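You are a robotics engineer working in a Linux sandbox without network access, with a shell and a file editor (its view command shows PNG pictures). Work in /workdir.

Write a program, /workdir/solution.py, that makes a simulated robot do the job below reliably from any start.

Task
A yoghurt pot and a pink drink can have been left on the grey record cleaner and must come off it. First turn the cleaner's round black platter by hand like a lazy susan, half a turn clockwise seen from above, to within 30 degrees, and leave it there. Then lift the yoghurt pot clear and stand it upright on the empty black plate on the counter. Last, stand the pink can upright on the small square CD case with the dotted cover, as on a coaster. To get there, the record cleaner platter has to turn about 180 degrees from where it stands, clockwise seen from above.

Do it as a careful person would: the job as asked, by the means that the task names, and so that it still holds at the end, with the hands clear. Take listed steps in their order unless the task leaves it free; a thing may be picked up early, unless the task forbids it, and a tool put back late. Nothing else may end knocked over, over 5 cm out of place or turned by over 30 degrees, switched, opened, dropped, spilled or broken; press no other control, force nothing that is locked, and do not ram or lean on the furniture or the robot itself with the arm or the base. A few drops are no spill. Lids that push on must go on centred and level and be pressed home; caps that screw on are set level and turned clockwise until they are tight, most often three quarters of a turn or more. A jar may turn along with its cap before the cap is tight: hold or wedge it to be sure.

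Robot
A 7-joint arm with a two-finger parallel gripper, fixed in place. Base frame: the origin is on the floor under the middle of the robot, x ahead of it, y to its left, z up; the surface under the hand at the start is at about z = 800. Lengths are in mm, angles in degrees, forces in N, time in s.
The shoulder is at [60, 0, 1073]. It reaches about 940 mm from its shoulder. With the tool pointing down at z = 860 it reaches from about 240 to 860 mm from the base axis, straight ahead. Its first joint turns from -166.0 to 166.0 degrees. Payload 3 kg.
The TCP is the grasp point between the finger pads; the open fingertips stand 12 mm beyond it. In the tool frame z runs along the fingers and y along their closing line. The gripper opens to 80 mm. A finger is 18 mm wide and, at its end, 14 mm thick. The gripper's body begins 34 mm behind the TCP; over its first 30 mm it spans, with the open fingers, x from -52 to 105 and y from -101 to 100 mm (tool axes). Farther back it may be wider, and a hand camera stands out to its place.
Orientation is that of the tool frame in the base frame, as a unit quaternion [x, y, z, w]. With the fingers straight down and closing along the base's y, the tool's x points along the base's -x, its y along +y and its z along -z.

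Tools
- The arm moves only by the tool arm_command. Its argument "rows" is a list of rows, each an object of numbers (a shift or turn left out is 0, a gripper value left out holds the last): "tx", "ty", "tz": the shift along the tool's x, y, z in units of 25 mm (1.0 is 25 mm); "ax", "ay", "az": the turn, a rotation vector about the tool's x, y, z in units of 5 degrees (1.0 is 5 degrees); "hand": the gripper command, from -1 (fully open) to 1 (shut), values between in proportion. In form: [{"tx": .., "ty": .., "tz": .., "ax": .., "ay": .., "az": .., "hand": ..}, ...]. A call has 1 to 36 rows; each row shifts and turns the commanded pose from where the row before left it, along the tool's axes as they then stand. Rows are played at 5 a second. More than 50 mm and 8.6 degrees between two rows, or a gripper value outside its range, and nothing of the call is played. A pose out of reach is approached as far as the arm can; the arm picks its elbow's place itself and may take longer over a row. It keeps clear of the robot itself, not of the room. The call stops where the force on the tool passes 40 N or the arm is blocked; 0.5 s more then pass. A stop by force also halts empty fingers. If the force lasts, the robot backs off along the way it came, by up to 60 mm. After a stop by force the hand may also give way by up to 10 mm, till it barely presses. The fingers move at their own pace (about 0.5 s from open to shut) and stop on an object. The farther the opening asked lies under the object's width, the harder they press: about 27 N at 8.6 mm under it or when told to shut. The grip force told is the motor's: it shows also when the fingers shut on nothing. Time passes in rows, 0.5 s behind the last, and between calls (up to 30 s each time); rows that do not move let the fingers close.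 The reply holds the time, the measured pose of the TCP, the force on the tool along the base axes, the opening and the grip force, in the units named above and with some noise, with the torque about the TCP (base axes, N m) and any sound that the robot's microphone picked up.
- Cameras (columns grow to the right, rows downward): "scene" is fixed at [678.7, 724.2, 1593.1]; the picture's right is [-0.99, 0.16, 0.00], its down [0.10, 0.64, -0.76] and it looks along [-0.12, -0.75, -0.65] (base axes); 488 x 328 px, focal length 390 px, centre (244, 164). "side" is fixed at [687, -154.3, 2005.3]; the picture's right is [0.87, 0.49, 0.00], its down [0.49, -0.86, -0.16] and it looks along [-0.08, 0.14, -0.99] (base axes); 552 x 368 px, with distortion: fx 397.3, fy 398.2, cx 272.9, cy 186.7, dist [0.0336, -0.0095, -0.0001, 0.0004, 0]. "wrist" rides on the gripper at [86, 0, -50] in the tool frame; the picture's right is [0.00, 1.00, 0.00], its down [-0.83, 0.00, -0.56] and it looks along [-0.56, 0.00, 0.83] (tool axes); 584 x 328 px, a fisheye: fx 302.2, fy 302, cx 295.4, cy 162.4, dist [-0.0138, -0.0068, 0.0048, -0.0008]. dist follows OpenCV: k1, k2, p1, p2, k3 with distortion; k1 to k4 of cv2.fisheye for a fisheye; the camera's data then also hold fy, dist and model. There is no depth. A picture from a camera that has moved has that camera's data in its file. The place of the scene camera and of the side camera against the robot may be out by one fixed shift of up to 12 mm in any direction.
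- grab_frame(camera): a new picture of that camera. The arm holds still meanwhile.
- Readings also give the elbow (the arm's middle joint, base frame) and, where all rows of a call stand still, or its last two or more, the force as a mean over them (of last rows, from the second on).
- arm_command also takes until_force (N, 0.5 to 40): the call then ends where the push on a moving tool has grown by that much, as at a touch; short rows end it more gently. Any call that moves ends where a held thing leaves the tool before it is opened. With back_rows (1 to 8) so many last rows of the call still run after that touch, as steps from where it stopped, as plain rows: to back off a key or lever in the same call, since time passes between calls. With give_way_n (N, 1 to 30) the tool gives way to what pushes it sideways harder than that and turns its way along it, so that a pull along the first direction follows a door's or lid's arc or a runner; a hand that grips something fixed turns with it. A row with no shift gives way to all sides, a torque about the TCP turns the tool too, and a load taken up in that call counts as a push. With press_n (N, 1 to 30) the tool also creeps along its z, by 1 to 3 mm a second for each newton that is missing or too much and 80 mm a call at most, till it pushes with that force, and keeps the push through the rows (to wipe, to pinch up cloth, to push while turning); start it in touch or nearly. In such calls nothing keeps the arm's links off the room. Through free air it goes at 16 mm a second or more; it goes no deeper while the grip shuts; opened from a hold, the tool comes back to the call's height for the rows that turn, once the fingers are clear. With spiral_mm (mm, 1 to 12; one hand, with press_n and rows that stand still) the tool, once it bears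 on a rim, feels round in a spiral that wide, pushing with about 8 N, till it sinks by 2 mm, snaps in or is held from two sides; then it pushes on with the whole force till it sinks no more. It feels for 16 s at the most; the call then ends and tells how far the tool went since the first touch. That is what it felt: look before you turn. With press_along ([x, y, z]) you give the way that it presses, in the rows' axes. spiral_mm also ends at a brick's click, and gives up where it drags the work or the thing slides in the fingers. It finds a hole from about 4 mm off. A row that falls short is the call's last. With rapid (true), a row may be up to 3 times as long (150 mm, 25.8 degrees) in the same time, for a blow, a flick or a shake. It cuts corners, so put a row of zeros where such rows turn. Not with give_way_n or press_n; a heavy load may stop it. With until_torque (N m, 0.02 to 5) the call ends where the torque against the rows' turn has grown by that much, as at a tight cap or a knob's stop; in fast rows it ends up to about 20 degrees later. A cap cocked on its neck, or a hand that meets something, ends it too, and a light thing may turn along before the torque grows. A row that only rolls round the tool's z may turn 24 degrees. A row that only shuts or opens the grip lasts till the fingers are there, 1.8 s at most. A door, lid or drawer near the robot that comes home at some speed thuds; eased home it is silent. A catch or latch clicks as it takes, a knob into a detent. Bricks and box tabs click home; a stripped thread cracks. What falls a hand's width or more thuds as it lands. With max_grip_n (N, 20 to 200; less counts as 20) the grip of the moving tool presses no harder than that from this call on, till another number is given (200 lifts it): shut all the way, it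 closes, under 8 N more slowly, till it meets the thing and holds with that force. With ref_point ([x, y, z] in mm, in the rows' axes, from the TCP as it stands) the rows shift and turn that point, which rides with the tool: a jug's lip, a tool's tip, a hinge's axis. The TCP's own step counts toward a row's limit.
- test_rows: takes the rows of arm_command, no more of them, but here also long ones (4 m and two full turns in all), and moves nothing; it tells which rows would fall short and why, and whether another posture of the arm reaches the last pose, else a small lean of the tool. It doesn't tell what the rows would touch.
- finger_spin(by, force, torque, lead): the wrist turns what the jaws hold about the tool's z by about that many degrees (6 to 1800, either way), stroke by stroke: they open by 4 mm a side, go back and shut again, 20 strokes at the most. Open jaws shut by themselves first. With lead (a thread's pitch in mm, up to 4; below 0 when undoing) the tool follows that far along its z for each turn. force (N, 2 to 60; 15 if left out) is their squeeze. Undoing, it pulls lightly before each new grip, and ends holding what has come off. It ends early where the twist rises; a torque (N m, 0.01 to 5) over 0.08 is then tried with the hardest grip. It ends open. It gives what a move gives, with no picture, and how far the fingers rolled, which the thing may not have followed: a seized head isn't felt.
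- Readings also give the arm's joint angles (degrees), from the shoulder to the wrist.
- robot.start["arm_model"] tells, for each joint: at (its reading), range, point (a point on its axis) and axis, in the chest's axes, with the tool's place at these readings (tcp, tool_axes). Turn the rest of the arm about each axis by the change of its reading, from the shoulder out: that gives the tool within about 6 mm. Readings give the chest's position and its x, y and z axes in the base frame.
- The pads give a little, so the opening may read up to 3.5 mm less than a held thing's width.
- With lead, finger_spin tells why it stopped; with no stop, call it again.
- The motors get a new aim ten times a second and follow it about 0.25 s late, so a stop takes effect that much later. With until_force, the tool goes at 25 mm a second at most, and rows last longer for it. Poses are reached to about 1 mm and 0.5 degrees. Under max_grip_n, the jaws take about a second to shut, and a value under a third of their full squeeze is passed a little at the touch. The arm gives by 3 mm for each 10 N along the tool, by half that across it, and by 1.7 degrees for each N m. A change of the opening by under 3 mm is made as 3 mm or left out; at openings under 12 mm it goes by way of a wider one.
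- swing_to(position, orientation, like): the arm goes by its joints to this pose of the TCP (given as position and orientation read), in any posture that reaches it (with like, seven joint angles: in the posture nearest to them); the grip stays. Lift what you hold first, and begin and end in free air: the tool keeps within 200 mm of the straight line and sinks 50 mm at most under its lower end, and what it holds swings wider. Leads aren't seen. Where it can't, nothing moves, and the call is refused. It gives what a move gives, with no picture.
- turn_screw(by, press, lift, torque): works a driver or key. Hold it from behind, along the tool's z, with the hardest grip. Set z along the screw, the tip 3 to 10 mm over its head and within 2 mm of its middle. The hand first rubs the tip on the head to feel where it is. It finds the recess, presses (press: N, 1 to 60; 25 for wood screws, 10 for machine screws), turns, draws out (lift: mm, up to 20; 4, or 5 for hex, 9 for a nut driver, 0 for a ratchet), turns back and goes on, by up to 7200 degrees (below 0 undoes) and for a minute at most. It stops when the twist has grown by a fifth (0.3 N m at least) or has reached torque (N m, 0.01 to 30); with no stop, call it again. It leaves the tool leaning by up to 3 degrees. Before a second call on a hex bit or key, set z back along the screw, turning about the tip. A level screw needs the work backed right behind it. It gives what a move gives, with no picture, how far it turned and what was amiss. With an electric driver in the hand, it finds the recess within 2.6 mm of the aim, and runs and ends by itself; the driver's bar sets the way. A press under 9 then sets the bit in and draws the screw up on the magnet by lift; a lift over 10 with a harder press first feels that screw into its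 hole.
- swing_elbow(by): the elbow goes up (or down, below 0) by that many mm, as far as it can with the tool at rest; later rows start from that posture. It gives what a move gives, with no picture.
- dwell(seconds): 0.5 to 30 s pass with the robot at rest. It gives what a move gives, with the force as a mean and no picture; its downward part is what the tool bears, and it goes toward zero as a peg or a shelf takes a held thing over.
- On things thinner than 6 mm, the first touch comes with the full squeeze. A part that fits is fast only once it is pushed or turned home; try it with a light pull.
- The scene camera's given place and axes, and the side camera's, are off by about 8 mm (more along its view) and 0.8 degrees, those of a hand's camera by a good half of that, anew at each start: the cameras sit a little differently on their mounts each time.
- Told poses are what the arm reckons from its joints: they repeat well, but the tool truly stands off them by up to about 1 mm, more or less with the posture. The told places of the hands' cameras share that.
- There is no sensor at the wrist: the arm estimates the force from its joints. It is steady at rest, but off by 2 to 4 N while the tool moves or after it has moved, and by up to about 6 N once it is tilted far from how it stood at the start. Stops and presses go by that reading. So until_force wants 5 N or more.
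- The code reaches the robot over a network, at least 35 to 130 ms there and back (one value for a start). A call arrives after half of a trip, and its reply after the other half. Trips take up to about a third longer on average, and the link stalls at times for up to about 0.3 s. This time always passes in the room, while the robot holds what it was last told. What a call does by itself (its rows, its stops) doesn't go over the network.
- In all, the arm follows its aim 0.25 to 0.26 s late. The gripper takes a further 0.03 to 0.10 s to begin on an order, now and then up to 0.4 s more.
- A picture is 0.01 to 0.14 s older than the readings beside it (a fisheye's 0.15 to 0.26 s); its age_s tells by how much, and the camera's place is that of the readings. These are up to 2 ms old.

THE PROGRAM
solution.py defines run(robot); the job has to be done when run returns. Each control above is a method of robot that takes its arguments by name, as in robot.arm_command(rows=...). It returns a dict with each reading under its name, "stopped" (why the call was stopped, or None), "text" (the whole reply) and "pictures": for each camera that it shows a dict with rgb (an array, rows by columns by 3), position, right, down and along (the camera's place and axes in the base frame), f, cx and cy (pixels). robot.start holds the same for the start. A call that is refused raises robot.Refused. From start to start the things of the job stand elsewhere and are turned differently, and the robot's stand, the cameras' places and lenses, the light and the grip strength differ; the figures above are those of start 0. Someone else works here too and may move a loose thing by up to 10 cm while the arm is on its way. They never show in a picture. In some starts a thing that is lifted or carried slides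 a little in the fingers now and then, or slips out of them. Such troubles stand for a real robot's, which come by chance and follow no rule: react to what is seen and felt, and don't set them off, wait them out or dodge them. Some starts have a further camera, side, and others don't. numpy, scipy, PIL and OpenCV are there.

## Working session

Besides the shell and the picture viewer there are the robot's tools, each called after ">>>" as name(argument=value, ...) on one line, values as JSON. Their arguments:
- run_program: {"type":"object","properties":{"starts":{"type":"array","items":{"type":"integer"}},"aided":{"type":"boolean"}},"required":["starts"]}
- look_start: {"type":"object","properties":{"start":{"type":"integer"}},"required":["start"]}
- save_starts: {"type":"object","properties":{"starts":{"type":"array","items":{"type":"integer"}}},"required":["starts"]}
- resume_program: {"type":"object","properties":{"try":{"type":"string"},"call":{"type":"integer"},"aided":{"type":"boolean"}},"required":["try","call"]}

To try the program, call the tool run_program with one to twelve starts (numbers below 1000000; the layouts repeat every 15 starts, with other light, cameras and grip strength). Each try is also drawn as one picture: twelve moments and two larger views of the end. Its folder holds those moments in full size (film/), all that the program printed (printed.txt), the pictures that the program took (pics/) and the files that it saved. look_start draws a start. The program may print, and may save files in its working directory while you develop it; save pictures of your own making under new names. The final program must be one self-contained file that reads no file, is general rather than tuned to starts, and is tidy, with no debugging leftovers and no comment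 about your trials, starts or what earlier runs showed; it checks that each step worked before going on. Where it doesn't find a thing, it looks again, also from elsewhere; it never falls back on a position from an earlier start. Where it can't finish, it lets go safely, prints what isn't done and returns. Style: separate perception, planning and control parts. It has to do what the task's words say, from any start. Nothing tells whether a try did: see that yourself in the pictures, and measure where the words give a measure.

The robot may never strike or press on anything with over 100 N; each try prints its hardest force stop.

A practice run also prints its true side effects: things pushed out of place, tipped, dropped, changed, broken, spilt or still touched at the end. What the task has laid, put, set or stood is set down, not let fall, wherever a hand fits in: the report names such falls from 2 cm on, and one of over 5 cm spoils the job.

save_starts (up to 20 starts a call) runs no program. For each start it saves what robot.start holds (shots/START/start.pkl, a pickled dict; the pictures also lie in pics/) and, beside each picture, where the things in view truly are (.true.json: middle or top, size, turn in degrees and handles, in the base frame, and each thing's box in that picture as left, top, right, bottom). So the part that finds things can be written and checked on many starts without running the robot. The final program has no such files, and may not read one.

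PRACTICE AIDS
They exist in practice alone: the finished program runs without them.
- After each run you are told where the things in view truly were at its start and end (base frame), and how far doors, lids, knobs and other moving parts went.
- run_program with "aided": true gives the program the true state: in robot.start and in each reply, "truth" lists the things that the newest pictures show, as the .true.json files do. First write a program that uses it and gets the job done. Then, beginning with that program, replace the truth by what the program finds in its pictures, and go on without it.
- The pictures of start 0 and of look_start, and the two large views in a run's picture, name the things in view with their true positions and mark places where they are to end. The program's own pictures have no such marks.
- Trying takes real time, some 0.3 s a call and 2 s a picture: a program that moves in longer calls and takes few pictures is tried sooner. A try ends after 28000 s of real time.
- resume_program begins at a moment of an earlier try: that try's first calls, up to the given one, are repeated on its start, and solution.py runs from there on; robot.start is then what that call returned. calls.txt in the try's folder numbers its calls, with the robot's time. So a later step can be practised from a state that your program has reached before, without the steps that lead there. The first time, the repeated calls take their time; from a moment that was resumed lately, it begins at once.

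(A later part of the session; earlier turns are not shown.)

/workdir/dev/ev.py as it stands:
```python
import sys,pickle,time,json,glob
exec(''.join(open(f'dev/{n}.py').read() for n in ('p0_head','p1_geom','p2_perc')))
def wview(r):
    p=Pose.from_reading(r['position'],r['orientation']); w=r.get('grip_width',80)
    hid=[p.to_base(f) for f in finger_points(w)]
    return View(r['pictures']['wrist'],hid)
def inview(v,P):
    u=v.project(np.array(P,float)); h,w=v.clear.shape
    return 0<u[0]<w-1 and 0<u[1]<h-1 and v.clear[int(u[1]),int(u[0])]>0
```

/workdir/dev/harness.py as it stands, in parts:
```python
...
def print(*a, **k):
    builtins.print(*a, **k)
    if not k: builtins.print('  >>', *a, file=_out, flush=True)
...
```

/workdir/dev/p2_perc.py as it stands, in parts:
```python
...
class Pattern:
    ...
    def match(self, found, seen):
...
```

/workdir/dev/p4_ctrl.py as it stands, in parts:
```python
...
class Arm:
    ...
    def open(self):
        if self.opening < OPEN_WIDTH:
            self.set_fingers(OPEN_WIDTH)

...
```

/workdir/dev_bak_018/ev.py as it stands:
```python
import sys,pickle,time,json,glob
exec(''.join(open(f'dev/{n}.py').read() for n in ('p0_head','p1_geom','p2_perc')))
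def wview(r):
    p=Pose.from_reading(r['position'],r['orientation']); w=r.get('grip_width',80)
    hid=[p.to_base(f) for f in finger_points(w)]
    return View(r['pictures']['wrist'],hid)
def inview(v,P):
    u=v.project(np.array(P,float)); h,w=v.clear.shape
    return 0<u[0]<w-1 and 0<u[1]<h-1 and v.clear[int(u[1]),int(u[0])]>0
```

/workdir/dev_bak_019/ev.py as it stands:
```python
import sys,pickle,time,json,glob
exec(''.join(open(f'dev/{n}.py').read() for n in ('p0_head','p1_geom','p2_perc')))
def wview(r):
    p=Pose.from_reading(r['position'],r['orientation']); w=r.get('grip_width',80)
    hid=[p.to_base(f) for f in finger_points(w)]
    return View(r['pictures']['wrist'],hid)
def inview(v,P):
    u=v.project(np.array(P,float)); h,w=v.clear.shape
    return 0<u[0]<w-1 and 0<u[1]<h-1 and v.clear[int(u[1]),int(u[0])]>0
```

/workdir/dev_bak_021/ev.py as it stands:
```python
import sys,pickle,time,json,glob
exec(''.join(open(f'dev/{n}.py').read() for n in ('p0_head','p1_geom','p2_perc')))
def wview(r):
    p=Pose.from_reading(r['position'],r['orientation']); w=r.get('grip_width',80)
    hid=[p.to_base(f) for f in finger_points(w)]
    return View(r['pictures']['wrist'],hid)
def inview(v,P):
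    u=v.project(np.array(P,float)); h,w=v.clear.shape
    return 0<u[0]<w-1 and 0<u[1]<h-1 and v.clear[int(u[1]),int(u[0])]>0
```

```bash
cd /workdir && grep -v "sight_can \|sight_pot\|sight_cleaner\|sight_plate" runs/026_start404/trace.txt | sed -n '14,135p' | cut -c1-215
```

```text
12 look wrist
    sight_mark 2.06 [437.0, 649.0, 932.0] 315
13 arm 11  t 43.2 [347.7, 640.3, 1201.5] F [1.7, 1.1, 0.6] w 80.0 gf 0.0 q [63, 32, 12, 56, -20, 94, -88]  
14 look wrist
15 arm 19  t 48.9 [310.0, 652.5, 1136.7] F [-0.6, 1.8, -1.4] w 80.0 gf 0.0 q [46, 9, 22, 116, -11, 11, -172]  
16 look wrist
17 arm 6  t 50.9 [310.7, 651.4, 1066.4] F [0.3, 1.9, 0.5] w 80.0 gf 0.0 q [53, 15, 14, 119, -23, 2, -161]  
18 look wrist
      TRUE platter -108.8
      TRUE yoghurt pot [403.0, 768.0, 966.0] -> [298.0, 803.0, 966.0] tilt 0
      TRUE drink can [326.0, 689.0, 989.0] -> [407.0, 780.0, 989.0] tilt 0
  >> Setback: the pink can is not where it was.
19 arm 11  t 54.3 [394.6, 714.9, 1203.4] F [-0.3, 1.8, -0.3] w 80.0 gf 0.0 q [47, 26, 23, 77, -14, 44, -173]  
20 look wrist
      TRUE platter -207.7
      TRUE yoghurt pot [298.0, 803.0, 966.0] -> [290.0, 700.0, 966.0] tilt 0
      TRUE drink can [407.0, 780.0, 989.0] -> [296.0, 811.0, 989.0] tilt 0
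    sight_case 1.22 [808.0, 221.0, 810.0] 218 err [2.7, -3.6]
21 arm 10  t 58.0 [283.0, 773.0, 1137.0] F [0.5, 0.9, -0.3] w 80.0 gf 0.0 q [56, 28, 20, 89, -21, 21, -166]  
22 look wrist
23 arm 6  t 60.1 [284.3, 772.0, 1067.1] F [0.4, 1.5, -0.9] w 80.0 gf 0.1 q [58, 32, 17, 93, -26, 12, -162]  
24 look wrist
25 arm 5  t 61.9 [283.1, 772.7, 1067.3] F [-0.3, 1.1, -0.8] w 80.0 gf 0.0 q [59, 32, 16, 93, -26, 12, -161]  
26 arm 12 {'until_force': 8.0} t 64.9 [294.8, 809.9, 1027.9] F [1.0, 1.2, 1.1] w 80.0 gf 0.1 q [61, 42, 15, 82, -27, 13, -162]  
27 arm 4 {'max_grip_n': 25.0} t 66.8 [295.5, 810.1, 1028.2] F [0.3, 1.9, 1.6] w 65.7 gf 18.7 q [61, 43, 15, 81, -27, 13, -162]  
28 look wrist
      TRUE platter -206.2
    depth 24.0 true 21.4
29 arm 7  t 69.5 [295.0, 810.2, 1053.1] F [0.1, 1.0, -3.5] w 65.7 gf 18.7 q [61, 41, 15, 81, -24, 16, -164]  
30 look wrist
      TRUE drink can [297.0, 812.0, 990.0] -> [297.0, 812.0, 1014.0] tilt 0
    depth 24.0 true 20.5
  ## drop at row 27 of 35
31 arm 29  t 71.7 [294.8, 809.2, 1129.7] F [-0.3, 1.6, -0.6] w 63.2 gf 0.0 q [59, 36, 20, 77, -22, 24, -167] stopped in row 5: the held thing left the tool 
  >> Setback: practice drop.
32 arm 8  t 74.2 [283.4, 769.6, 1202.9] F [-0.1, 0.2, 0.3] w 80.0 gf 0.0 q [56, 30, 25, 72, -17, 47, -172]  
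33 look wrist
      TRUE drink can [297.0, 812.0, 1014.0] -> [297.0, 811.0, 989.0] tilt 0
    sight_case 1.18 [810.0, 221.0, 810.0] 219 err [5.0, -4.4]
34 arm 8  t 77.3 [284.7, 771.7, 1136.7] F [0.2, 1.7, 0.2] w 80.0 gf 0.1 q [55, 28, 22, 89, -23, 20, -165]  
35 look wrist
36 arm 6  t 79.4 [284.5, 771.8, 1067.2] F [0.6, 2.5, -0.5] w 80.0 gf 0.1 q [57, 32, 18, 93, -28, 12, -161]  
37 look wrist
38 arm 2  t 80.7 [284.7, 771.8, 1066.6] F [0.3, 2.3, -0.8] w 80.0 gf 0.1 q [58, 32, 17, 93, -26, 12, -161]  
39 arm 11 {'until_force': 8.0} t 83.6 [295.2, 809.3, 1028.3] F [-1.5, 0.1, 0.1] w 80.0 gf 0.0 q [60, 42, 16, 82, -28, 13, -162]  
40 arm 4 {'max_grip_n': 25.0} t 85.4 [295.8, 809.6, 1028.5] F [-1.4, 0.7, 2.5] w 65.7 gf 18.4 q [60, 42, 16, 82, -28, 13, -162]  
41 look wrist
      TRUE platter -204.9
    depth 24.0 true 21.1
42 arm 7  t 88.1 [296.1, 809.6, 1052.9] F [-0.1, 1.1, -4.4] w 65.7 gf 18.6 q [59, 41, 18, 81, -27, 16, -163]  
43 look wrist
      TRUE drink can [298.0, 811.0, 990.0] -> [298.0, 811.0, 1014.0] tilt 0
    depth 24.0 true 20.7
44 arm 35  t 96.0 [711.7, 191.1, 1116.5] F [-0.2, 0.8, -3.1] w 62.9 gf 10.6 q [8, 7, 8, 122, -3, 6, -178] stopped in row 30: the held thing left the tool 
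  >> Setback: the arm was stopped (stopped in row 30: the held thing left the tool; the commanded pose is now the measured one).
45 arm 4 {'max_grip_n': 20.0} t 97.7 [711.9, 190.9, 1117.4] F [0.2, 0.3, 0.3] w 79.7 gf 0.0 q [8, 7, 8, 122, -3, 7, -178]  ['heard: thud']
46 arm 8  t 99.9 [671.8, 179.9, 1070.8] F [0.5, 0.9, 0.0] w 79.7 gf 0.0 q [8, 4, 9, 127, -2, 15, -178]  
47 look wrist
      TRUE drink can [298.0, 811.0, 1014.0] -> [604.0, 102.0, 834.0] tilt 89
48 arm 19  t 105.9 [728.1, 141.7, 1069.4] F [-1.1, -0.3, 1.4] w 79.7 gf 0.1 q [18, 24, -3, 86, -14, 70, -86]  
49 look wrist
50 arm 19  t 111.8 [602.9, 159.1, 1048.6] F [1.2, 1.8, 0.7] w 79.7 gf 0.2 q [23, 4, -6, 117, 1, 59, 0]  
51 look wrist
    sight_case 1.32 [807.0, 226.0, 810.0] 219 err [2.4, 1.3]
52 arm 30  t 122.0 [737.9, 41.3, 1004.3] F [0.1, -0.3, 0.6] w 79.7 gf 0.2 q [2, 18, -1, 125, -15, -8, -167]  
53 look wrist
  >> Setback: the pink can is not where it was.
54 arm 8  t 125.4 [735.5, 40.9, 1071.3] F [-0.4, 1.0, 0.4] w 79.7 gf 0.0 q [-12, 10, 15, 119, -7, 17, -175]  
55 look wrist
56 arm 19  t 131.2 [781.6, -8.4, 1069.2] F [-0.8, -0.2, 0.9] w 79.7 gf 0.0 q [6, 33, -5, 73, -12, 75, -88]  
57 look wrist
58 arm 19  t 137.1 [663.8, 36.2, 1049.2] F [0.4, 0.3, 0.7] w 79.7 gf 0.0 q [14, 11, -11, 108, 3, 62, -2]  
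59 look wrist
    sight_case 1.32 [808.0, 227.0, 810.0] 220 err [2.6, 2.2]
60 arm 31  t 145.7 [544.7, 34.5, 1004.2] F [-1.2, 0.0, 0.6] w 79.7 gf 0.0 q [-33, -10, 31, 162, -24, -20, -158]  
61 look wrist
  >> Setback: the pink can is not where it was.
62 arm 8  t 149.4 [543.2, 34.3, 1071.3] F [0.3, 1.2, 0.0] w 79.7 gf 0.0 q [31, -24, -31, 153, -34, 16, -155]  
63 look wrist
64 arm 19  t 155.4 [589.0, -15.4, 1069.7] F [-1.1, 0.0, 1.9] w 79.7 gf 0.1 q [23, -3, -20, 123, -18, 61, -82]  
65 look wrist
66 arm 19  t 161.4 [471.1, 28.5, 1049.3] F [-0.2, 0.7, 0.7] w 79.7 gf 0.0 q [15, -22, -11, 145, -5, 57, 4]  
67 look wrist
68 arm 15  t 166.9 [556.6, 80.1, 1068.7] F [0.2, 0.0, 0.9] w 79.7 gf 0.0 q [13, -4, -8, 122, 13, 69, 56]  
69 look wrist
    sight_lying_can 0.59 [587.0, 37.0, 800.0] 152 err [-16.7, -64.8]
    sight_lying_can 1.30 [604.0, 102.0, 800.0] 220 err [-0.3, 0.1]
    sight_case 1.14 [803.0, 228.0, 810.0] 224 err [-1.6, 2.9]
  >> Setback: the pink can can't be reached.
70 arm 8  t 172.1 [570.6, 141.3, 1069.5] F [0.0, 1.2, 0.7] w 79.7 gf 0.0 q [16, 1, -4, 117, 13, 70, 56]  
71 look wrist
    sight_case 1.32 [808.0, 226.0, 810.0] 220 err [3.3, 0.7]
72 arm 36  t 181.1 [757.9, 53.3, 1005.9] F [-0.5, 0.4, 0.5] w 79.7 gf 0.2 q [1, 21, 1, 121, -12, -6, -169]  
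73 arm 3  t 182.3 [758.6, 53.1, 1005.3] F [0.1, 0.9, 0.8] w 79.7 gf 0.1 q [3, 21, 0, 120, -12, -6, -169]  
74 look wrist
  >> Setback: the pink can is not where it was.
75 arm 8  t 185.7 [756.3, 52.2, 1071.3] F [-0.6, -0.2, -0.2] w 79.7 gf 0.0 q [-5, 14, 10, 114, -5, 19, -177]  
76 look wrist
77 arm 19  t 191.4 [803.5, 3.1, 1069.6] F [0.0, -0.8, 1.0] w 79.7 gf 0.0 q [9, 38, -8, 64, -9, 78, -90]  
78 look wrist
79 arm 19  t 197.4 [684.4, 46.4, 1048.4] F [1.3, 0.4, -0.6] w 79.7 gf 0.1 q [18, 15, -15, 103, 4, 62, -3]  
80 look wrist
81 arm 15  t 202.4 [770.4, 97.9, 1068.5] F [0.3, 0.6, 0.8] w 79.7 gf 0.0 q [17, 40, -20, 61, 24, 89, 54]  
82 look wrist
    sight_lying_can 0.29 [818.0, 41.0, 800.0] 275 err [213.5, -61.0]
    sight_lying_can 0.83 [619.0, 87.0, 800.0] 260 err [15.1, -14.5]
    sight_lying_can 0.67 [719.0, -34.0, 932.0] 124 err [114.9, -136.1]
    sight_lying_can 0.56 [715.0, -34.0, 910.0] 134 err [110.7, -136.2]
    sight_lying_can 0.85 [621.0, 86.0, 805.0] 261 err [16.9, -15.5]
    sight_lying_can 0.27 [819.0, 43.0, 800.0] 53 err [214.9, -59.1]
    sight_lying_can 1.00 [605.0, 100.0, 800.0] 209 err [1.2, -1.9]
    sight_case 1.33 [807.0, 227.0, 810.0] 220 err [1.6, 1.6]
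83 arm 36  t 219.3 [559.2, 52.2, 985.4] F [0.9, 1.1, -0.3] w 79.7 gf 0.0 q [-98, 52, 86, 149, -53, 11, -155]  
84 arm 9  t 221.7 [542.7, 49.7, 967.4] F [1.0, 1.0, 0.5] w 79.7 gf 0.2 q [-98, 52, 81, 151, -64, 5, -166]  
85 look wrist
    sight_lying_can 0.94 [593.0, 93.0, 800.0] 222 err [-11.1, -8.9]
    sight_lying_can 1.32 [604.0, 102.0, 800.0] 220 err [0.0, 0.3]
86 arm 7  t 225.2 [545.9, 45.2, 873.5] F [0.5, -0.1, 0.1] w 79.7 gf 0.0 q [-91, 68, 67, 145, -67, 12, -186]  
87 look wrist
    sight_lying_can 0.37 [589.0, 121.0, 800.0] 131 err [-14.6, 19.3]
    sight_lying_can 0.54 [623.0, 142.0, 800.0] 105 err [18.9, 39.6]
    sight_lying_can 0.51 [662.0, 73.0, 805.0] 138 err [57.9, -29.4]
```

View /workdir/runs/026_start404/film.png

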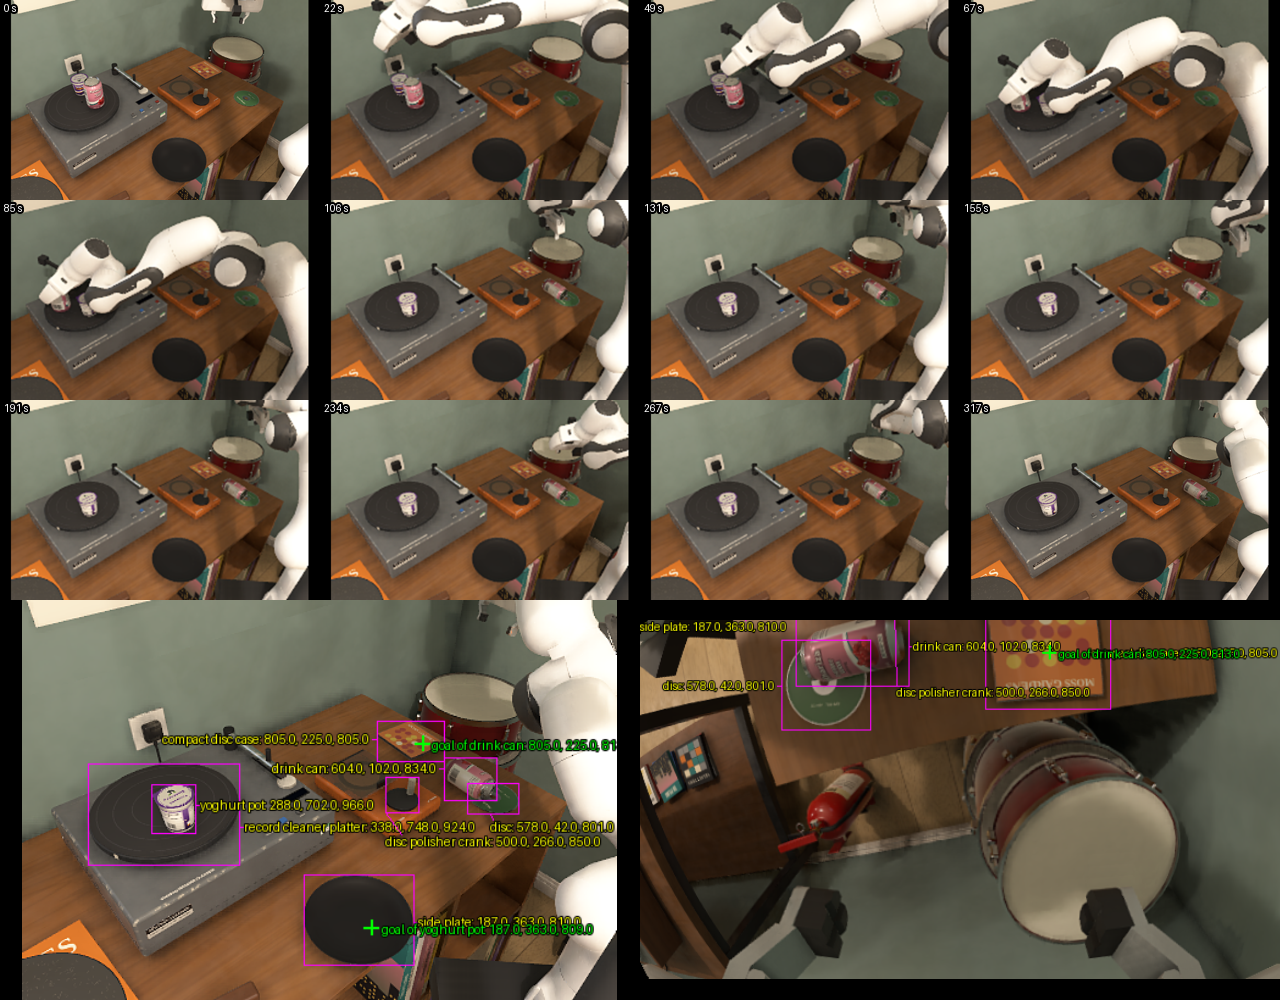

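```bash
cd /workdir && cat > dev/t35.py <<'EOF'
import re,glob
for run in sorted(glob.glob('runs/*')):
    try: L=open(run+'/trace.txt').read().split('\n')
    except: continue
    out=[];held=None
    for l in L:
        m=re.match(r'(\d+) arm (\d+) (\{.*?\})? ?t ([\d.]+) \[(.*?)\] F \[(.*?)\] w ([\d.]+) gf ([-\d.]+)',l)
        if m:
            w,gf,t=float(m[7]),float(m[8]),float(m[4])
            if m[3] and '25.0' in m[3] and 63<w<68: 
                if held: out.pop()
                held=t; out.append(f'| gf{gf:.0f} F?')
            elif held and 'left the tool' in l: out.append(f'LOST+{t-held:.0f}s z{float(m[5].split(",")[2]):.0f}'); held=None
            elif held and w>75: out.append(f'open+{t-held:.0f}s'); held=None
            elif held and out[-1].endswith('F?'): out[-1]=out[-1][:-2]+'F'+m[6].split(',')[2].strip()
        m=re.match(r'\s+depth ([\d.]+|None) true ([\d.-]+)',l)
        if m and held: out.append('d'+m[2])
    if out: print(run[5:],' '.join(out))
EOF
python3 dev/t35.py
```

```text
013_start10 | gf20 F-5.9 open+22s
013_start3 | gf18 F-3.2 open+23s
013_start5 | gf26 F-0.8 open+24s
013_start7 | gf25 F-4.8 open+20s
014_start101 | gf19 F-3.8 open+22s
014_start103 | gf19 F-5.7 open+22s
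014_start105 | gf22 F-2.7 open+23s
014_start111 | gf24 F-5.1 open+21s
014_start17 | gf23 F-2.1 open+22s
014_start23 | gf26 F? LOST+2s z1053 | gf18 F-5.3 open+21s
014_start27 | gf25 F-2.4 LOST+8s z1085
014_start29 | gf20 F-3.8 open+23s
018_start200 | gf18 F-3.7 open+24s
018_start201 | gf18 F-2.2 open+22s
018_start202 | gf21 F-3.2 open+21s
018_start203 | gf22 F-6.1 open+21s
018_start204 | gf20 F-2.4 open+23s
018_start205 | gf20 F-3.2 open+20s
018_start206 | gf21 F-4.2 open+21s
018_start207 | gf20 F-4.6 open+22s
018_start208 | gf26 F-4.2 open+21s
018_start209 | gf19 F-5.0 open+22s
018_start210 | gf18 F-4.2 open+25s
018_start211 | gf20 F-5.2 open+20s
019_start300 | gf21 F? d20.7 d21.3 open+23s
019_start302 | gf20 F? d19.9 d21.0 open+22s
019_start305 | gf18 F? d21.2 d20.3 open+28s
019_start308 | gf19 F? d20.4 d20.7 open+23s
019_start312 | gf21 F? d20.4 d20.2 LOST+5s z1108 | gf22 F? d21.3 d21.0 open+21s
019_start314 | gf20 F? d20.6 LOST+3s z1053 | gf21 F? d21.1 LOST+3s z1053 | gf21 F? d21.6 d21.5 open+20s
021_start400 | gf19 F? d20.5 d20.5 open+18s
021_start401 | gf26 F? d21.3 d20.4 LOST+8s z1085
021_start402 | gf26 F? d21.1 d21.3 open+20s
021_start403 | gf20 F? d22.0 d22.2 open+19s
021_start404 | gf18 F? d22.0 d21.9 open+20s
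021_start405 | gf22 F? d20.2 d20.8 open+20s
026_start401 | gf26 F? d19.5 d19.6 open+9s
026_start402 | gf18 F? d21.2 d20.9 open+8s
026_start403 | gf19 F? d20.2 d20.5 open+9s
026_start404 | gf19 F? d21.4 d20.5 LOST+5s z1130 | gf18 F? d21.1 d20.7 LOST+11s z1116
026_start405 | gf21 F? d21.2 d21.1 open+7s
026_start406 | gf20 F? d20.5 d21.4 open+8s
```

```bash
cd /workdir && for r in 020_start314 022_start401 023_start401 024_start401 025_start401; do echo "== $r"; head -c 1500 runs/$r/printed.txt; done; echo; grep -n -B8 -A7 "left the tool'\?;" runs/019_start314/trace.txt runs/019_start312/trace.txt -h | grep -v "sight_\|>>" | cut -c1-200
```

```text
== 020_start314
start ([349.0, 806.0, 989.0], 138.0, 0) 177.6
(186.4, [333.4, 767.0, 1123.0]) ([349.0, 806.0, 989.0], 138.0, 0) 177.6
    ([349.0, 806.0, 989.0], 138.0, 0) 177.6
    ([349.0, 806.0, 989.0], 138.0, 0) 177.6
(187.4, [333.8, 767.2, 1109.4]) ([318.0, 808.0, 989.0], 153.0, 0) 159.4
    ([293.0, 803.0, 990.0], 157.0, 0) 146.3
    ([284.0, 798.0, 990.0], 162.0, 1) 136.1
(188.5, [334.2, 766.2, 1094.6]) ([289.0, 694.0, 989.0], -108.0, 0) 46.0
    ([296.0, 688.0, 989.0], -102.0, 0) 39.4
    ([302.0, 684.0, 989.0], -96.0, 0) 33.9
(189.5, [334.1, 766.0, 1081.4]) ([347.0, 675.0, 989.0], -60.0, 0) -2.5
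    ([348.0, 675.0, 989.0], -59.0, 0) -3.8
    ([349.0, 676.0, 989.0], -58.0, 0) -4.7
(190.6, [333.6, 767.2, 1067.4]) ([350.0, 676.0, 989.0], -57.0, 0) -5.2
    ([350.0, 676.0, 989.0], -57.0, 0) -5.2
    ([350.0, 676.0, 989.0], -57.0, 0) -5.2
191.9 ([350.0, 676.0, 989.0], -57.0, 0) -5.2
193.1 ([350.0, 676.0, 989.0], -57.0, 0) -5.2
194.3 ([350.0, 676.0, 989.0], -57.0, 0) -5.2
195.4 ([350.0, 676.0, 989.0], -57.0, 0) -5.2
196.6 ([350.0, 676.0, 989.0], -57.0, 0) -5.2
197.8 ([350.0, 676.0, 989.0], -57.0, 0) -5.2
199.0 ([350.0, 676.0, 989.0], -57.0, 0) -5.2
200.1 ([350.0, 676.0, 989.0], -57.0, 0) -5.2
201.3 ([350.0, 676.0, 989.0], -57.0, 0) -5.2
202.5 ([350.0, 676.0, 989.0], -57.0, 0) -5.2
== 022_start401
29
0 331.1 [ 403.  757. 1068.] 65.8 25.9 (array([  0.7,   1.7, -38.2]), 0) 
2 332.4 [ 404.  758. 1084.] 65.8 26.1 (array([  1.2,   1.8, -39.1]), 0) 
4 333.6 [ 426.  744. 1085.] 65.8 25.9 (array([  2.5,   1. , -38.9]), 0) 
6 335.1 [ 490.  700. 1083.] 65.8 25.9 (array([  1.3,   1.2, -38.9]), 0) 
8 337.0 [ 549.  647. 1085.] 65.8 26.0 (array([  1.7,   1.9, -38.9]), 0) 
10 338.4 [ 606.  589. 1084.] 65.8 25.4 (array([  1. ,   1.4, -39.1]), 0) 
12 339.7 [ 655.  525. 1084.] 65.8 25.5 (array([  1.3,   1.4, -39.3]), 0) 
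14 341.0 [ 696.  460. 1084.] 59.8 0.1 (array([  80.3,  -83.5, -250.5]), 90) stopped in row 2: the held thing left the tool; th
== 023_start401
Traceback (most recent call last):
  File "solution.py", line 1500, in run
    arm.move(pose.shifted(back + UP * 150), pose.shifted(back))
    ~~~~~~~~^^^^^^^^^^^^^^^^^^^^^^^^^^^^^^^^^^^^^^^^^^^^^^^^^^^
  File "solution.py", line 1046, in move
    raise Setback(f"the arm was stopped ({stopped})")
<run_path>.Setback: the arm was stopped (it fell short)
== 024_start401
[0.8, 53.0, 80.2, 100.6, -161.8, 29.7, -67.8] Pose(position=array([ 373.5,  692.1, 1157.8]), heading=65.29134446191087, lean=array([35.87098475, 78.28006565,  0.        ]))
time: 324.3
position: [372.8, 691.8, 1132.1]
orientation: [0.616, 0.398, 0.572, -0.368]
force: [-1.5, 0.6, -0.5]
wrist_torque: [0.23, -0.06, -0.24]
grip_width: 80.0
grip_force: 0.1
joint angles: [-1.4, 74.9, 89.5, 103.6, -163.5, 35.8, -89.4]
elbow: [366.9, 75.0, 1155.0]
out of reach, approached as far as the arm can: row 3 (row 3: joint 5 at its end (1 is at the shoulder); short by 29.0 mm and 0.0 degrees)
joints allow a turn about the tool's z of: [230.0, -120.0]
chest position: [-0.1, 0.1, 1073.0]
chest axes: [[1.0, -0.0001, 0.0], [0.0001, 1.0, 0.0], [0.0, 0.0, 1.0]]
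== 025_start401
([784.0, 226.0, 998.0], 0, -21.0)
([784.0, 226.0, 998.0], 0, -21.0)
([784.0, 226.0, 998.0], 0, -21.0)
([784.0, 226.0, 998.0], 0, -21.0)

130-64 look wrist
132-65 arm 2  t 168.5 [334.5, 767.5, 1067.0] F [-0.3, 2.3, 0.7] w 79.8 gf 0.1 q [84, 34, -15, 90, 23, 13, -196]  
133-66 arm 12 {'until_force': 8.0} t 171.4 [347.8, 804.3, 1028.4] F [-0.6, 1.6, -0.1] w 79.8 gf 0.2 q [78, 44, -9, 78, 17, 14, -192]  
134-67 arm 4 {'max_grip_n': 25.0} t 173.2 [347.9, 804.2, 1028.0] F [-0.3, 1.8, 0.2] w 65.8 gf 20.2 q [78, 44, -9, 78, 17, 14, -192]  
135-68 look wrist
136-    depth 20.25 true 20.6
137-69 arm 7  t 176.1 [347.5, 804.6, 1052.8] F [-0.3, 2.5, 0.8] w 63.4 gf 0.0 q [78, 42, -10, 78, 16, 16, -190] stopped in row 7: the held thing left the tool 
139-70 arm 4 {'max_grip_n': 20.0} t 177.6 [347.4, 804.6, 1052.8] F [-0.4, 2.5, 0.9] w 80.0 gf 0.0 q [78, 42, -10, 78, 16, 16, -190]  
140-71 arm 12  t 180.7 [334.2, 766.1, 1203.4] F [1.1, 2.4, -1.6] w 80.0 gf 0.2 q [81, 32, -15, 68, 10, 47, -185]  
141-72 look wrist
142-      TRUE platter 177.6
145-73 arm 8  t 184.0 [333.8, 767.1, 1137.1] F [0.1, 2.9, 1.6] w 80.0 gf 0.1 q [80, 29, -12, 86, 12, 20, -188]  
--
168-82 look wrist
170-83 arm 5  t 197.6 [332.3, 637.9, 1067.1] F [0.8, 1.5, -0.3] w 80.0 gf 0.1 q [76, 14, -8, 121, 13, 1, -191]  
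171-84 arm 11 {'until_force': 8.0} t 200.4 [347.3, 673.7, 1027.7] F [-0.6, 0.9, -0.1] w 80.0 gf 0.1 q [70, 23, -2, 113, 9, -1, -188]  
172-85 arm 4 {'max_grip_n': 25.0} t 202.2 [347.3, 673.1, 1028.5] F [1.2, 1.5, -0.8] w 65.8 gf 20.9 q [71, 23, -3, 113, 9, -1, -187]  
173-86 look wrist
174-    depth 20.25 true 21.1
175-87 arm 7  t 204.8 [347.4, 673.5, 1053.4] F [0.5, 2.0, 0.2] w 63.4 gf 0.0 q [72, 20, -5, 113, 8, 2, -186] stopped in row 7: the held thing left the tool 
177-88 arm 4 {'max_grip_n': 20.0} t 206.8 [347.4, 673.5, 1053.3] F [0.4, 2.0, 0.2] w 80.0 gf 0.2 q [72, 20, -5, 113, 8, 2, -186]  
178-89 arm 12  t 209.9 [330.7, 635.2, 1203.3] F [0.5, 2.1, -2.1] w 80.0 gf 0.0 q [73, 6, -6, 105, 0, 36, -180]  
179-90 look wrist
180-      TRUE platter -5.4
183-91 arm 8  t 213.0 [332.7, 637.1, 1137.3] F [-0.2, 2.4, 1.5] w 80.0 gf 0.0 q [72, 8, -5, 118, 3, 10, -182]  
--
141-71 look wrist
142-    depth 23.25 true 20.4
143-72 arm 7  t 175.4 [404.5, 755.9, 1053.4] F [1.1, -3.2, -4.8] w 65.1 gf 21.5 q [60, 37, 6, 86, -10, 12, -173]  
144-73 look wrist
145-      TRUE drink can [406.0, 759.0, 989.0] -> [406.0, 759.0, 1014.0] tilt 0
146-    depth 23.25 true 20.2
147-  ## goal [-31.  52.   0.]
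148-74 arm 30  t 178.0 [407.2, 753.1, 1108.2] F [0.2, -2.1, -2.7] w 59.5 gf 0.1 q [60, 33, 7, 84, -7, 18, -176] stopped in row 6: the held thing left the tool 
150-75 arm 4 {'max_grip_n': 20.0} t 179.7 [407.1, 753.1, 1108.3] F [0.3, -2.0, -2.4] w 79.4 gf 0.2 q [60, 33, 7, 84, -7, 18, -176]  
151-76 arm 9  t 182.1 [390.7, 715.6, 1202.8] F [-0.7, -2.3, -2.0] w 79.4 gf 0.1 q [58, 25, 10, 78, -6, 44, -177]  
152-77 look wrist
153-      TRUE platter 182.9
154-      TRUE drink can [406.0, 759.0, 1014.0] -> [405.0, 757.0, 989.0] tilt 0
```

```bash
cd /workdir && grep -h "sight_can 1\.[0-9]*" runs/026_start40[1356]/trace.txt runs/026_start404/trace.txt | awk '{e=$0; sub(/.*err \[/,"",e); split(e,a,","); if (a[1]*a[1]+a[2]*a[2]>100) print}' | head -30; echo; grep -v "sight_pot\|sight_cleaner\|sight_plate" runs/026_start402/trace.txt | sed -n '/## drop/,+28p' | cut -c1-170;  grep -v "sight_pot\|sight_cleaner\|sight_plate\|sight_can -\?0" runs/026_start401/trace.txt | sed -n '/## drop/,+32p' | cut -c1-170; python3 dev/t28.py 'runs/026_start40[3456]' 140 | awk 'NR%2==1' | head -70
```

```text
    sight_can 1.20 [612.0, 62.0, 800.0] 0 err [-140.7, 433.3]
    sight_can 1.03 [564.0, 19.0, 910.0] 0 err [-189.1, 390.4]
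    sight_can 1.63 [544.0, 23.0, 932.0] 0 err [-208.5, 394.2]
    sight_can 1.18 [484.0, 143.0, 932.0] 0 err [-269.2, 514.4]
    sight_can 1.14 [496.0, 129.0, 910.0] 0 err [-256.8, 499.9]
    sight_can 1.33 [511.0, -103.0, 932.0] 0 err [-242.2, 267.8]
    sight_can 1.12 [521.0, -91.0, 910.0] 0 err [-231.8, 279.7]
    sight_can 1.19 [450.0, -217.0, 932.0] 0 err [-267.3, -172.1]
    sight_can 1.70 [397.0, -336.0, 932.0] 0 err [-319.6, -291.1]
    sight_can 1.11 [402.0, -339.0, 910.0] 0 err [-314.5, -294.1]
    sight_can 1.29 [297.0, -388.0, 932.0] 0 err [-420.4, -342.6]
    sight_can 1.18 [451.0, -210.0, 932.0] 0 err [-266.2, -164.6]
    sight_can 1.69 [404.0, -330.0, 932.0] 0 err [-313.1, -284.9]
    sight_can 1.07 [408.0, -333.0, 910.0] 0 err [-309.2, -287.8]
    sight_can 1.35 [306.0, -385.0, 932.0] 0 err [-410.9, -340.5]
    sight_can 1.18 [451.0, -209.0, 932.0] 0 err [-266.5, -163.8]
    sight_can 1.65 [402.0, -331.0, 932.0] 0 err [-314.6, -285.7]
    sight_can 1.34 [305.0, -386.0, 932.0] 0 err [-411.7, -340.7]
    sight_can 1.24 [450.0, -209.0, 932.0] 0 err [-266.7, -163.9]
    sight_can 1.63 [403.0, -330.0, 932.0] 0 err [-314.4, -285.4]
    sight_can 1.00 [407.0, -333.0, 910.0] 0 err [-310.4, -288.1]
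    sight_can 1.35 [305.0, -386.0, 932.0] 0 err [-411.7, -340.7]
    sight_can 1.21 [450.0, -209.0, 932.0] 0 err [-266.8, -163.8]
    sight_can 1.72 [404.0, -330.0, 932.0] 0 err [-312.9, -285.4]
    sight_can 1.17 [408.0, -334.0, 910.0] 0 err [-308.8, -288.6]
    sight_can 1.35 [305.0, -386.0, 932.0] 0 err [-411.8, -340.8]
    sight_can 1.20 [450.0, -208.0, 932.0] 0 err [-267.0, -163.5]
    sight_can 1.67 [403.0, -330.0, 932.0] 0 err [-314.2, -285.4]
    sight_can 1.10 [407.0, -333.0, 910.0] 0 err [-309.9, -288.4]
    sight_can 1.35 [305.0, -386.0, 932.0] 0 err [-412.0, -340.7]

  ## drop at row 17 of 31
25 arm 19  t 63.8 [596.1, 383.6, 1120.8] F [0.2, 0.8, -0.3] w 79.8 gf 0.0 q [41, 3, -5, 126, 3, 6, -183]  ['heard: thud']
  >> Setback: practice drop.
26 arm 8  t 66.1 [562.4, 359.9, 1071.2] F [2.0, 0.1, -1.6] w 79.8 gf 0.0 q [41, 1, -5, 131, -1, 14, -178]  
27 look wrist
      TRUE drink can [270.0, 737.0, 1014.0] -> [578.0, 428.0, 902.0] tilt 0
    sight_can -0.35 [592.0, 368.0, 800.0] 0 err [13.8, -60.4]
    sight_can 0.37 [574.0, 439.0, 800.0] 0 err [-3.7, 11.3]
    sight_can 0.88 [718.0, 282.0, 932.0] 0 err [140.0, -146.4]
    sight_can 0.56 [741.0, 251.0, 910.0] 0 err [163.2, -177.4]
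    sight_can 0.46 [574.0, 438.0, 805.0] 0 err [-3.6, 9.6]
28 arm 19  t 71.9 [628.2, 342.7, 1069.0] F [-0.9, -0.8, -1.4] w 79.8 gf 0.0 q [48, 21, -16, 92, -9, 68, -89]  
29 look wrist
    sight_can -0.21 [589.0, 415.0, 800.0] 0 err [10.8, -13.3]
    sight_can 0.91 [562.0, 453.0, 800.0] 0 err [-15.8, 24.8]
    sight_can 0.57 [447.0, 333.0, 932.0] 0 err [-131.3, -95.5]
    sight_can 0.60 [405.0, 335.0, 910.0] 0 err [-173.1, -93.1]
    sight_can 1.20 [558.0, 461.0, 805.0] 0 err [-19.8, 32.9]
    sight_case 0.46 [734.0, 230.0, 810.0] 342 err [-4.1, 1.8]
30 arm 10  t 77.0 [545.1, 469.0, 1020.0] F [1.2, -1.1, -0.7] w 79.8 gf 0.1 q [57, 24, -11, 96, -12, 59, -95]  
31 look wrist
    sight_can -0.75 [562.0, 435.0, 800.0] 0 err [-15.8, 6.6]
    sight_can 0.00 [611.0, 325.0, 800.0] 0 err [32.8, -103.2]
    sight_can 0.07 [564.0, 577.0, 932.0] 0 err [-14.4, 148.8]
    sight_can 0.11 [634.0, 414.0, 910.0] 0 err [56.0, -14.2]
    sight_can 0.00 [612.0, 325.0, 805.0] 0 err [34.3, -102.6]
  >> Setback: the pink can is not where it was.
32 arm 9  t 80.8 [593.4, 422.8, 1069.5] F [-0.8, 0.8, -0.7] w 79.8 gf 0.1 q [53, 24, -14, 88, -9, 69, -89]  
33 look wrist
  ## drop at row 21 of 29
26 arm 23  t 67.1 [775.7, 230.5, 1118.2] F [-1.2, 1.4, 0.6] w 79.8 gf 0.1 q [31, 19, -13, 105, 14, 12, -190]  ['heard: thud']
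  >> Setback: practice drop.
27 arm 8  t 69.4 [736.7, 217.6, 1070.3] F [0.8, 0.6, -0.1] w 79.8 gf 0.1 q [35, 16, -18, 111, 11, 20, -188]  ['heard: thud']
28 look wrist
      TRUE drink can [346.0, 664.0, 1014.0] -> [809.0, -299.0, 33.0] tilt 90
29 arm 19  t 75.5 [793.2, 181.7, 1069.2] F [1.4, -1.3, 0.6] w 79.8 gf 0.0 q [37, 46, -35, 58, 11, 80, -98]  
30 look wrist
      TRUE drink can [809.0, -299.0, 33.0] -> [753.0, -371.0, 33.0] tilt 90
31 arm 19  t 81.5 [668.0, 195.8, 1049.2] F [2.5, -0.6, -0.4] w 79.8 gf 0.1 q [64, 26, -54, 98, 22, 67, -14]  
32 look wrist
    sight_can 1.20 [612.0, 62.0, 800.0] 0 err [-140.7, 433.3]
    sight_case 1.31 [876.0, 255.0, 810.0] 44 err [-1.6, 0.4]
33 arm 30  t 90.0 [571.3, 57.6, 1005.1] F [1.1, 0.0, 1.3] w 79.8 gf 0.1 q [68, -3, -69, 133, -144, -5, -43]  
34 look wrist
  >> Setback: the pink can is not where it was.
35 arm 8  t 94.5 [568.8, 58.0, 1070.9] F [-0.7, -0.6, -0.8] w 79.8 gf 0.0 q [67, -33, -62, 145, -63, 28, -136]  
36 look wrist
37 swi 0 {'by': 200.0} t 97.6 [568.8, 58.3, 1070.7] F [-0.6, -1.0, 0.8] w 79.8 gf 0.0 q [36, -19, -33, 149, -30, 15, -158]  
38 arm 19  t 102.0 [618.2, 9.9, 1069.6] F [0.6, -0.2, 1.0] w 79.8 gf 0.1 q [29, 2, -24, 117, -15, 61, -85]  
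39 look wrist
40 arm 19  t 108.0 [497.3, 49.2, 1048.4] F [1.8, -0.5, -0.7] w 79.8 gf 0.0 q [26, -18, -19, 140, -7, 57, 6]  
41 look wrist
    sight_can 1.03 [564.0, 19.0, 910.0] 0 err [-189.1, 390.4]
42 arm 15  t 113.4 [581.8, 104.4, 1070.1] F [-1.5, -0.4, -1.2] w 79.8 gf 0.0 q [24, 1, -17, 116, 14, 70, 55]  
43 look wrist
    sight_lying_can 0.47 [614.0, 57.0, 800.0] 248 err [-139.2, 427.9]
    sight_lying_can 0.65 [598.0, -102.0, 800.0] 112 err [-154.9, 269.2]
    sight_lying_can 0.72 [588.0, -27.0, 932.0] 465 err [-165.2, 343.9]
    sight_lying_can 0.70 [596.0, -42.0, 910.0] 85 err [-157.0, 328.9]
    sight_lying_can 0.82 [598.0, -150.0, 805.0] 252 err [-155.3, 221.4]
    sight_lying_can 0.07 [602.0, 80.0, 800.0] 277 err [-150.5, 451.4]
    sight_lying_can 0.63 [828.0, -51.0, 800.0] 176 err [75.3, 319.5]
403 27 0.92 [  47. -151.] 216 [0.51, 0.42] true -101.0 90 0.9s px1.13
403 31 0.67 [-42.  -8.] 209 [0.37, 0.25] true -101.0 90 0.7s px1.39
403 35 0.64 [  37. -139.] 33 [0.35, 0.34] true -101.0 90 0.7s px1.25
403 39 1.36 [4. 5.] 349 [0.84, 0.15] true -101.0 90 0.8s px1.17
403 43 1.27 [4. 0.] 349 [0.88, 0.26] true -101.0 90 0.9s px1.05
403 47 1.35 [17.  2.] 348 [0.78, 0.14] true -101.0 90 0.9s px1.14
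403 51 0.75 [  54. -146.] 45 [0.41, 0.12] true -101.0 90 1.1s px1.25
403 55 1.34 [10.  5.] 348 [0.84, 0.16] true -101.0 90 0.8s px1.17
403 59 1.27 [ 4. -0.] 349 [0.88, 0.25] true -101.0 90 0.8s px1.05
403 63 1.26 [19.  2.] 348 [0.78, 0.17] true -101.0 90 0.8s px1.14
403 67 0.68 [  46. -134.] 22 [0.37, 0.3] true -101.0 90 0.8s px1.25
403 71 1.31 [10.  5.] 347 [0.83, 0.17] true -101.0 90 0.8s px1.17
403 75 1.28 [ 4. -0.] 348 [0.88, 0.25] true -101.0 90 0.8s px1.06
403 79 1.29 [19.  2.] 348 [0.78, 0.18] true -101.0 90 0.8s px1.14
403 83 0.67 [  35. -140.] 29 [0.37, 0.36] true -101.0 90 0.7s px1.25
403 87 1.37 [9. 5.] 348 [0.82, 0.16] true -101.0 90 0.8s px1.17
403 91 1.29 [-0.  1.] 349 [0.88, 0.25] true -101.0 90 0.7s px1.05
403 95 1.29 [18.  2.] 348 [0.78, 0.17] true -101.0 90 0.7s px1.14
403 99 0.67 [  36. -140.] 28 [0.37, 0.33] true -101.0 90 0.7s px1.25
403 103 1.35 [4. 5.] 349 [0.84, 0.15] true -101.0 90 0.8s px1.17
404 47 1.26 [-0.  0.] 219 [0.82, 0.33] true 129.0 89 0.8s px1.18
404 51 0.76 [196. -59.] 289 [0.5, 0.38] true 129.0 89 0.8s px0.93
404 57 1.09 [3. 0.] 211 [0.65, 0.09] true 129.0 89 0.8s px1.33
404 61 1.30 [-1.  0.] 220 [0.86, 0.27] true 129.0 89 0.8s px0.93
404 65 0.99 [ 145. -159.] 285 [0.59, 0.24] true 129.0 89 0.8s px1.20
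404 69 1.34 [2. 0.] 219 [0.87, 0.44] true 129.0 89 0.8s px1.06
404 76 0.80 [  2. -36.] 283 [0.44, 0.17] true 129.0 89 0.8s px1.28
404 82 1.22 [1. 1.] 220 [0.81, 0.23] true 129.0 89 0.8s px1.12
404 87 0.52 [ 34. -70.] 175 [0.29, 0.25] true 129.0 89 1.0s px0.50
404 92 1.34 [-1.  1.] 220 [0.83, 0.15] true 129.0 89 0.8s px1.10
404 96 1.39 [3. 1.] 220 [0.86, 0.49] true 129.0 89 0.7s px1.10
404 104 1.00 [ 0. -3.] 208 [0.65, 0.17] true 129.0 89 0.7s px1.35
404 111 0.70 [ 16. -19.] 267 [0.38, 0.08] true 129.0 89 0.7s px1.03
406 27 1.06 [3. 3.] 156 [0.59, 0.53] true -125.0 90 0.8s px1.16
406 31 1.33 [-1. -1.] 146 [0.86, 0.61] true -125.0 90 0.7s px1.11
406 35 1.20 [-1. -0.] 145 [0.71, 0.67] true -125.0 90 0.7s px1.09
406 39 1.41 [ 0. -1.] 145 [0.84, 0.69] true -125.0 90 0.7s px1.08
406 43 1.36 [0. 1.] 145 [0.78, 0.72] true -125.0 90 0.7s px1.08
406 47 1.33 [-2. -1.] 146 [0.85, 0.67] true -125.0 90 0.7s px1.10
406 51 1.21 [-2.  0.] 145 [0.71, 0.67] true -125.0 90 0.6s px1.09
406 55 1.40 [-0. -1.] 146 [0.84, 0.69] true -125.0 90 0.7s px1.09
406 59 1.37 [0. 1.] 145 [0.79, 0.73] true -125.0 90 0.7s px1.08
406 63 1.36 [-2. -1.] 146 [0.84, 0.66] true -125.0 90 0.6s px1.11
406 67 1.19 [-2.  0.] 145 [0.71, 0.67] true -125.0 90 0.6s px1.09
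406 71 1.37 [ 2. -2.] 145 [0.85, 0.7] true -125.0 90 0.7s px1.09
406 75 1.36 [0. 1.] 145 [0.77, 0.72] true -125.0 90 0.6s px1.08
406 79 1.33 [-2. -0.] 145 [0.84, 0.67] true -125.0 90 0.7s px1.10
406 83 1.18 [-3.  0.] 146 [0.7, 0.66] true -125.0 90 0.6s px1.09
406 87 1.42 [ 0. -1.] 145 [0.85, 0.69] true -125.0 90 0.6s px1.09
406 91 1.35 [0. 1.] 145 [0.78, 0.72] true -125.0 90 0.6s px1.08
406 95 1.36 [-1. -1.] 146 [0.84, 0.67] true -125.0 90 0.7s px1.10
406 99 1.22 [-2. -0.] 145 [0.71, 0.67] true -125.0 90 0.7s px1.09
406 103 1.41 [-0. -1.] 145 [0.85, 0.69] true -125.0 90 0.7s px1.09
```

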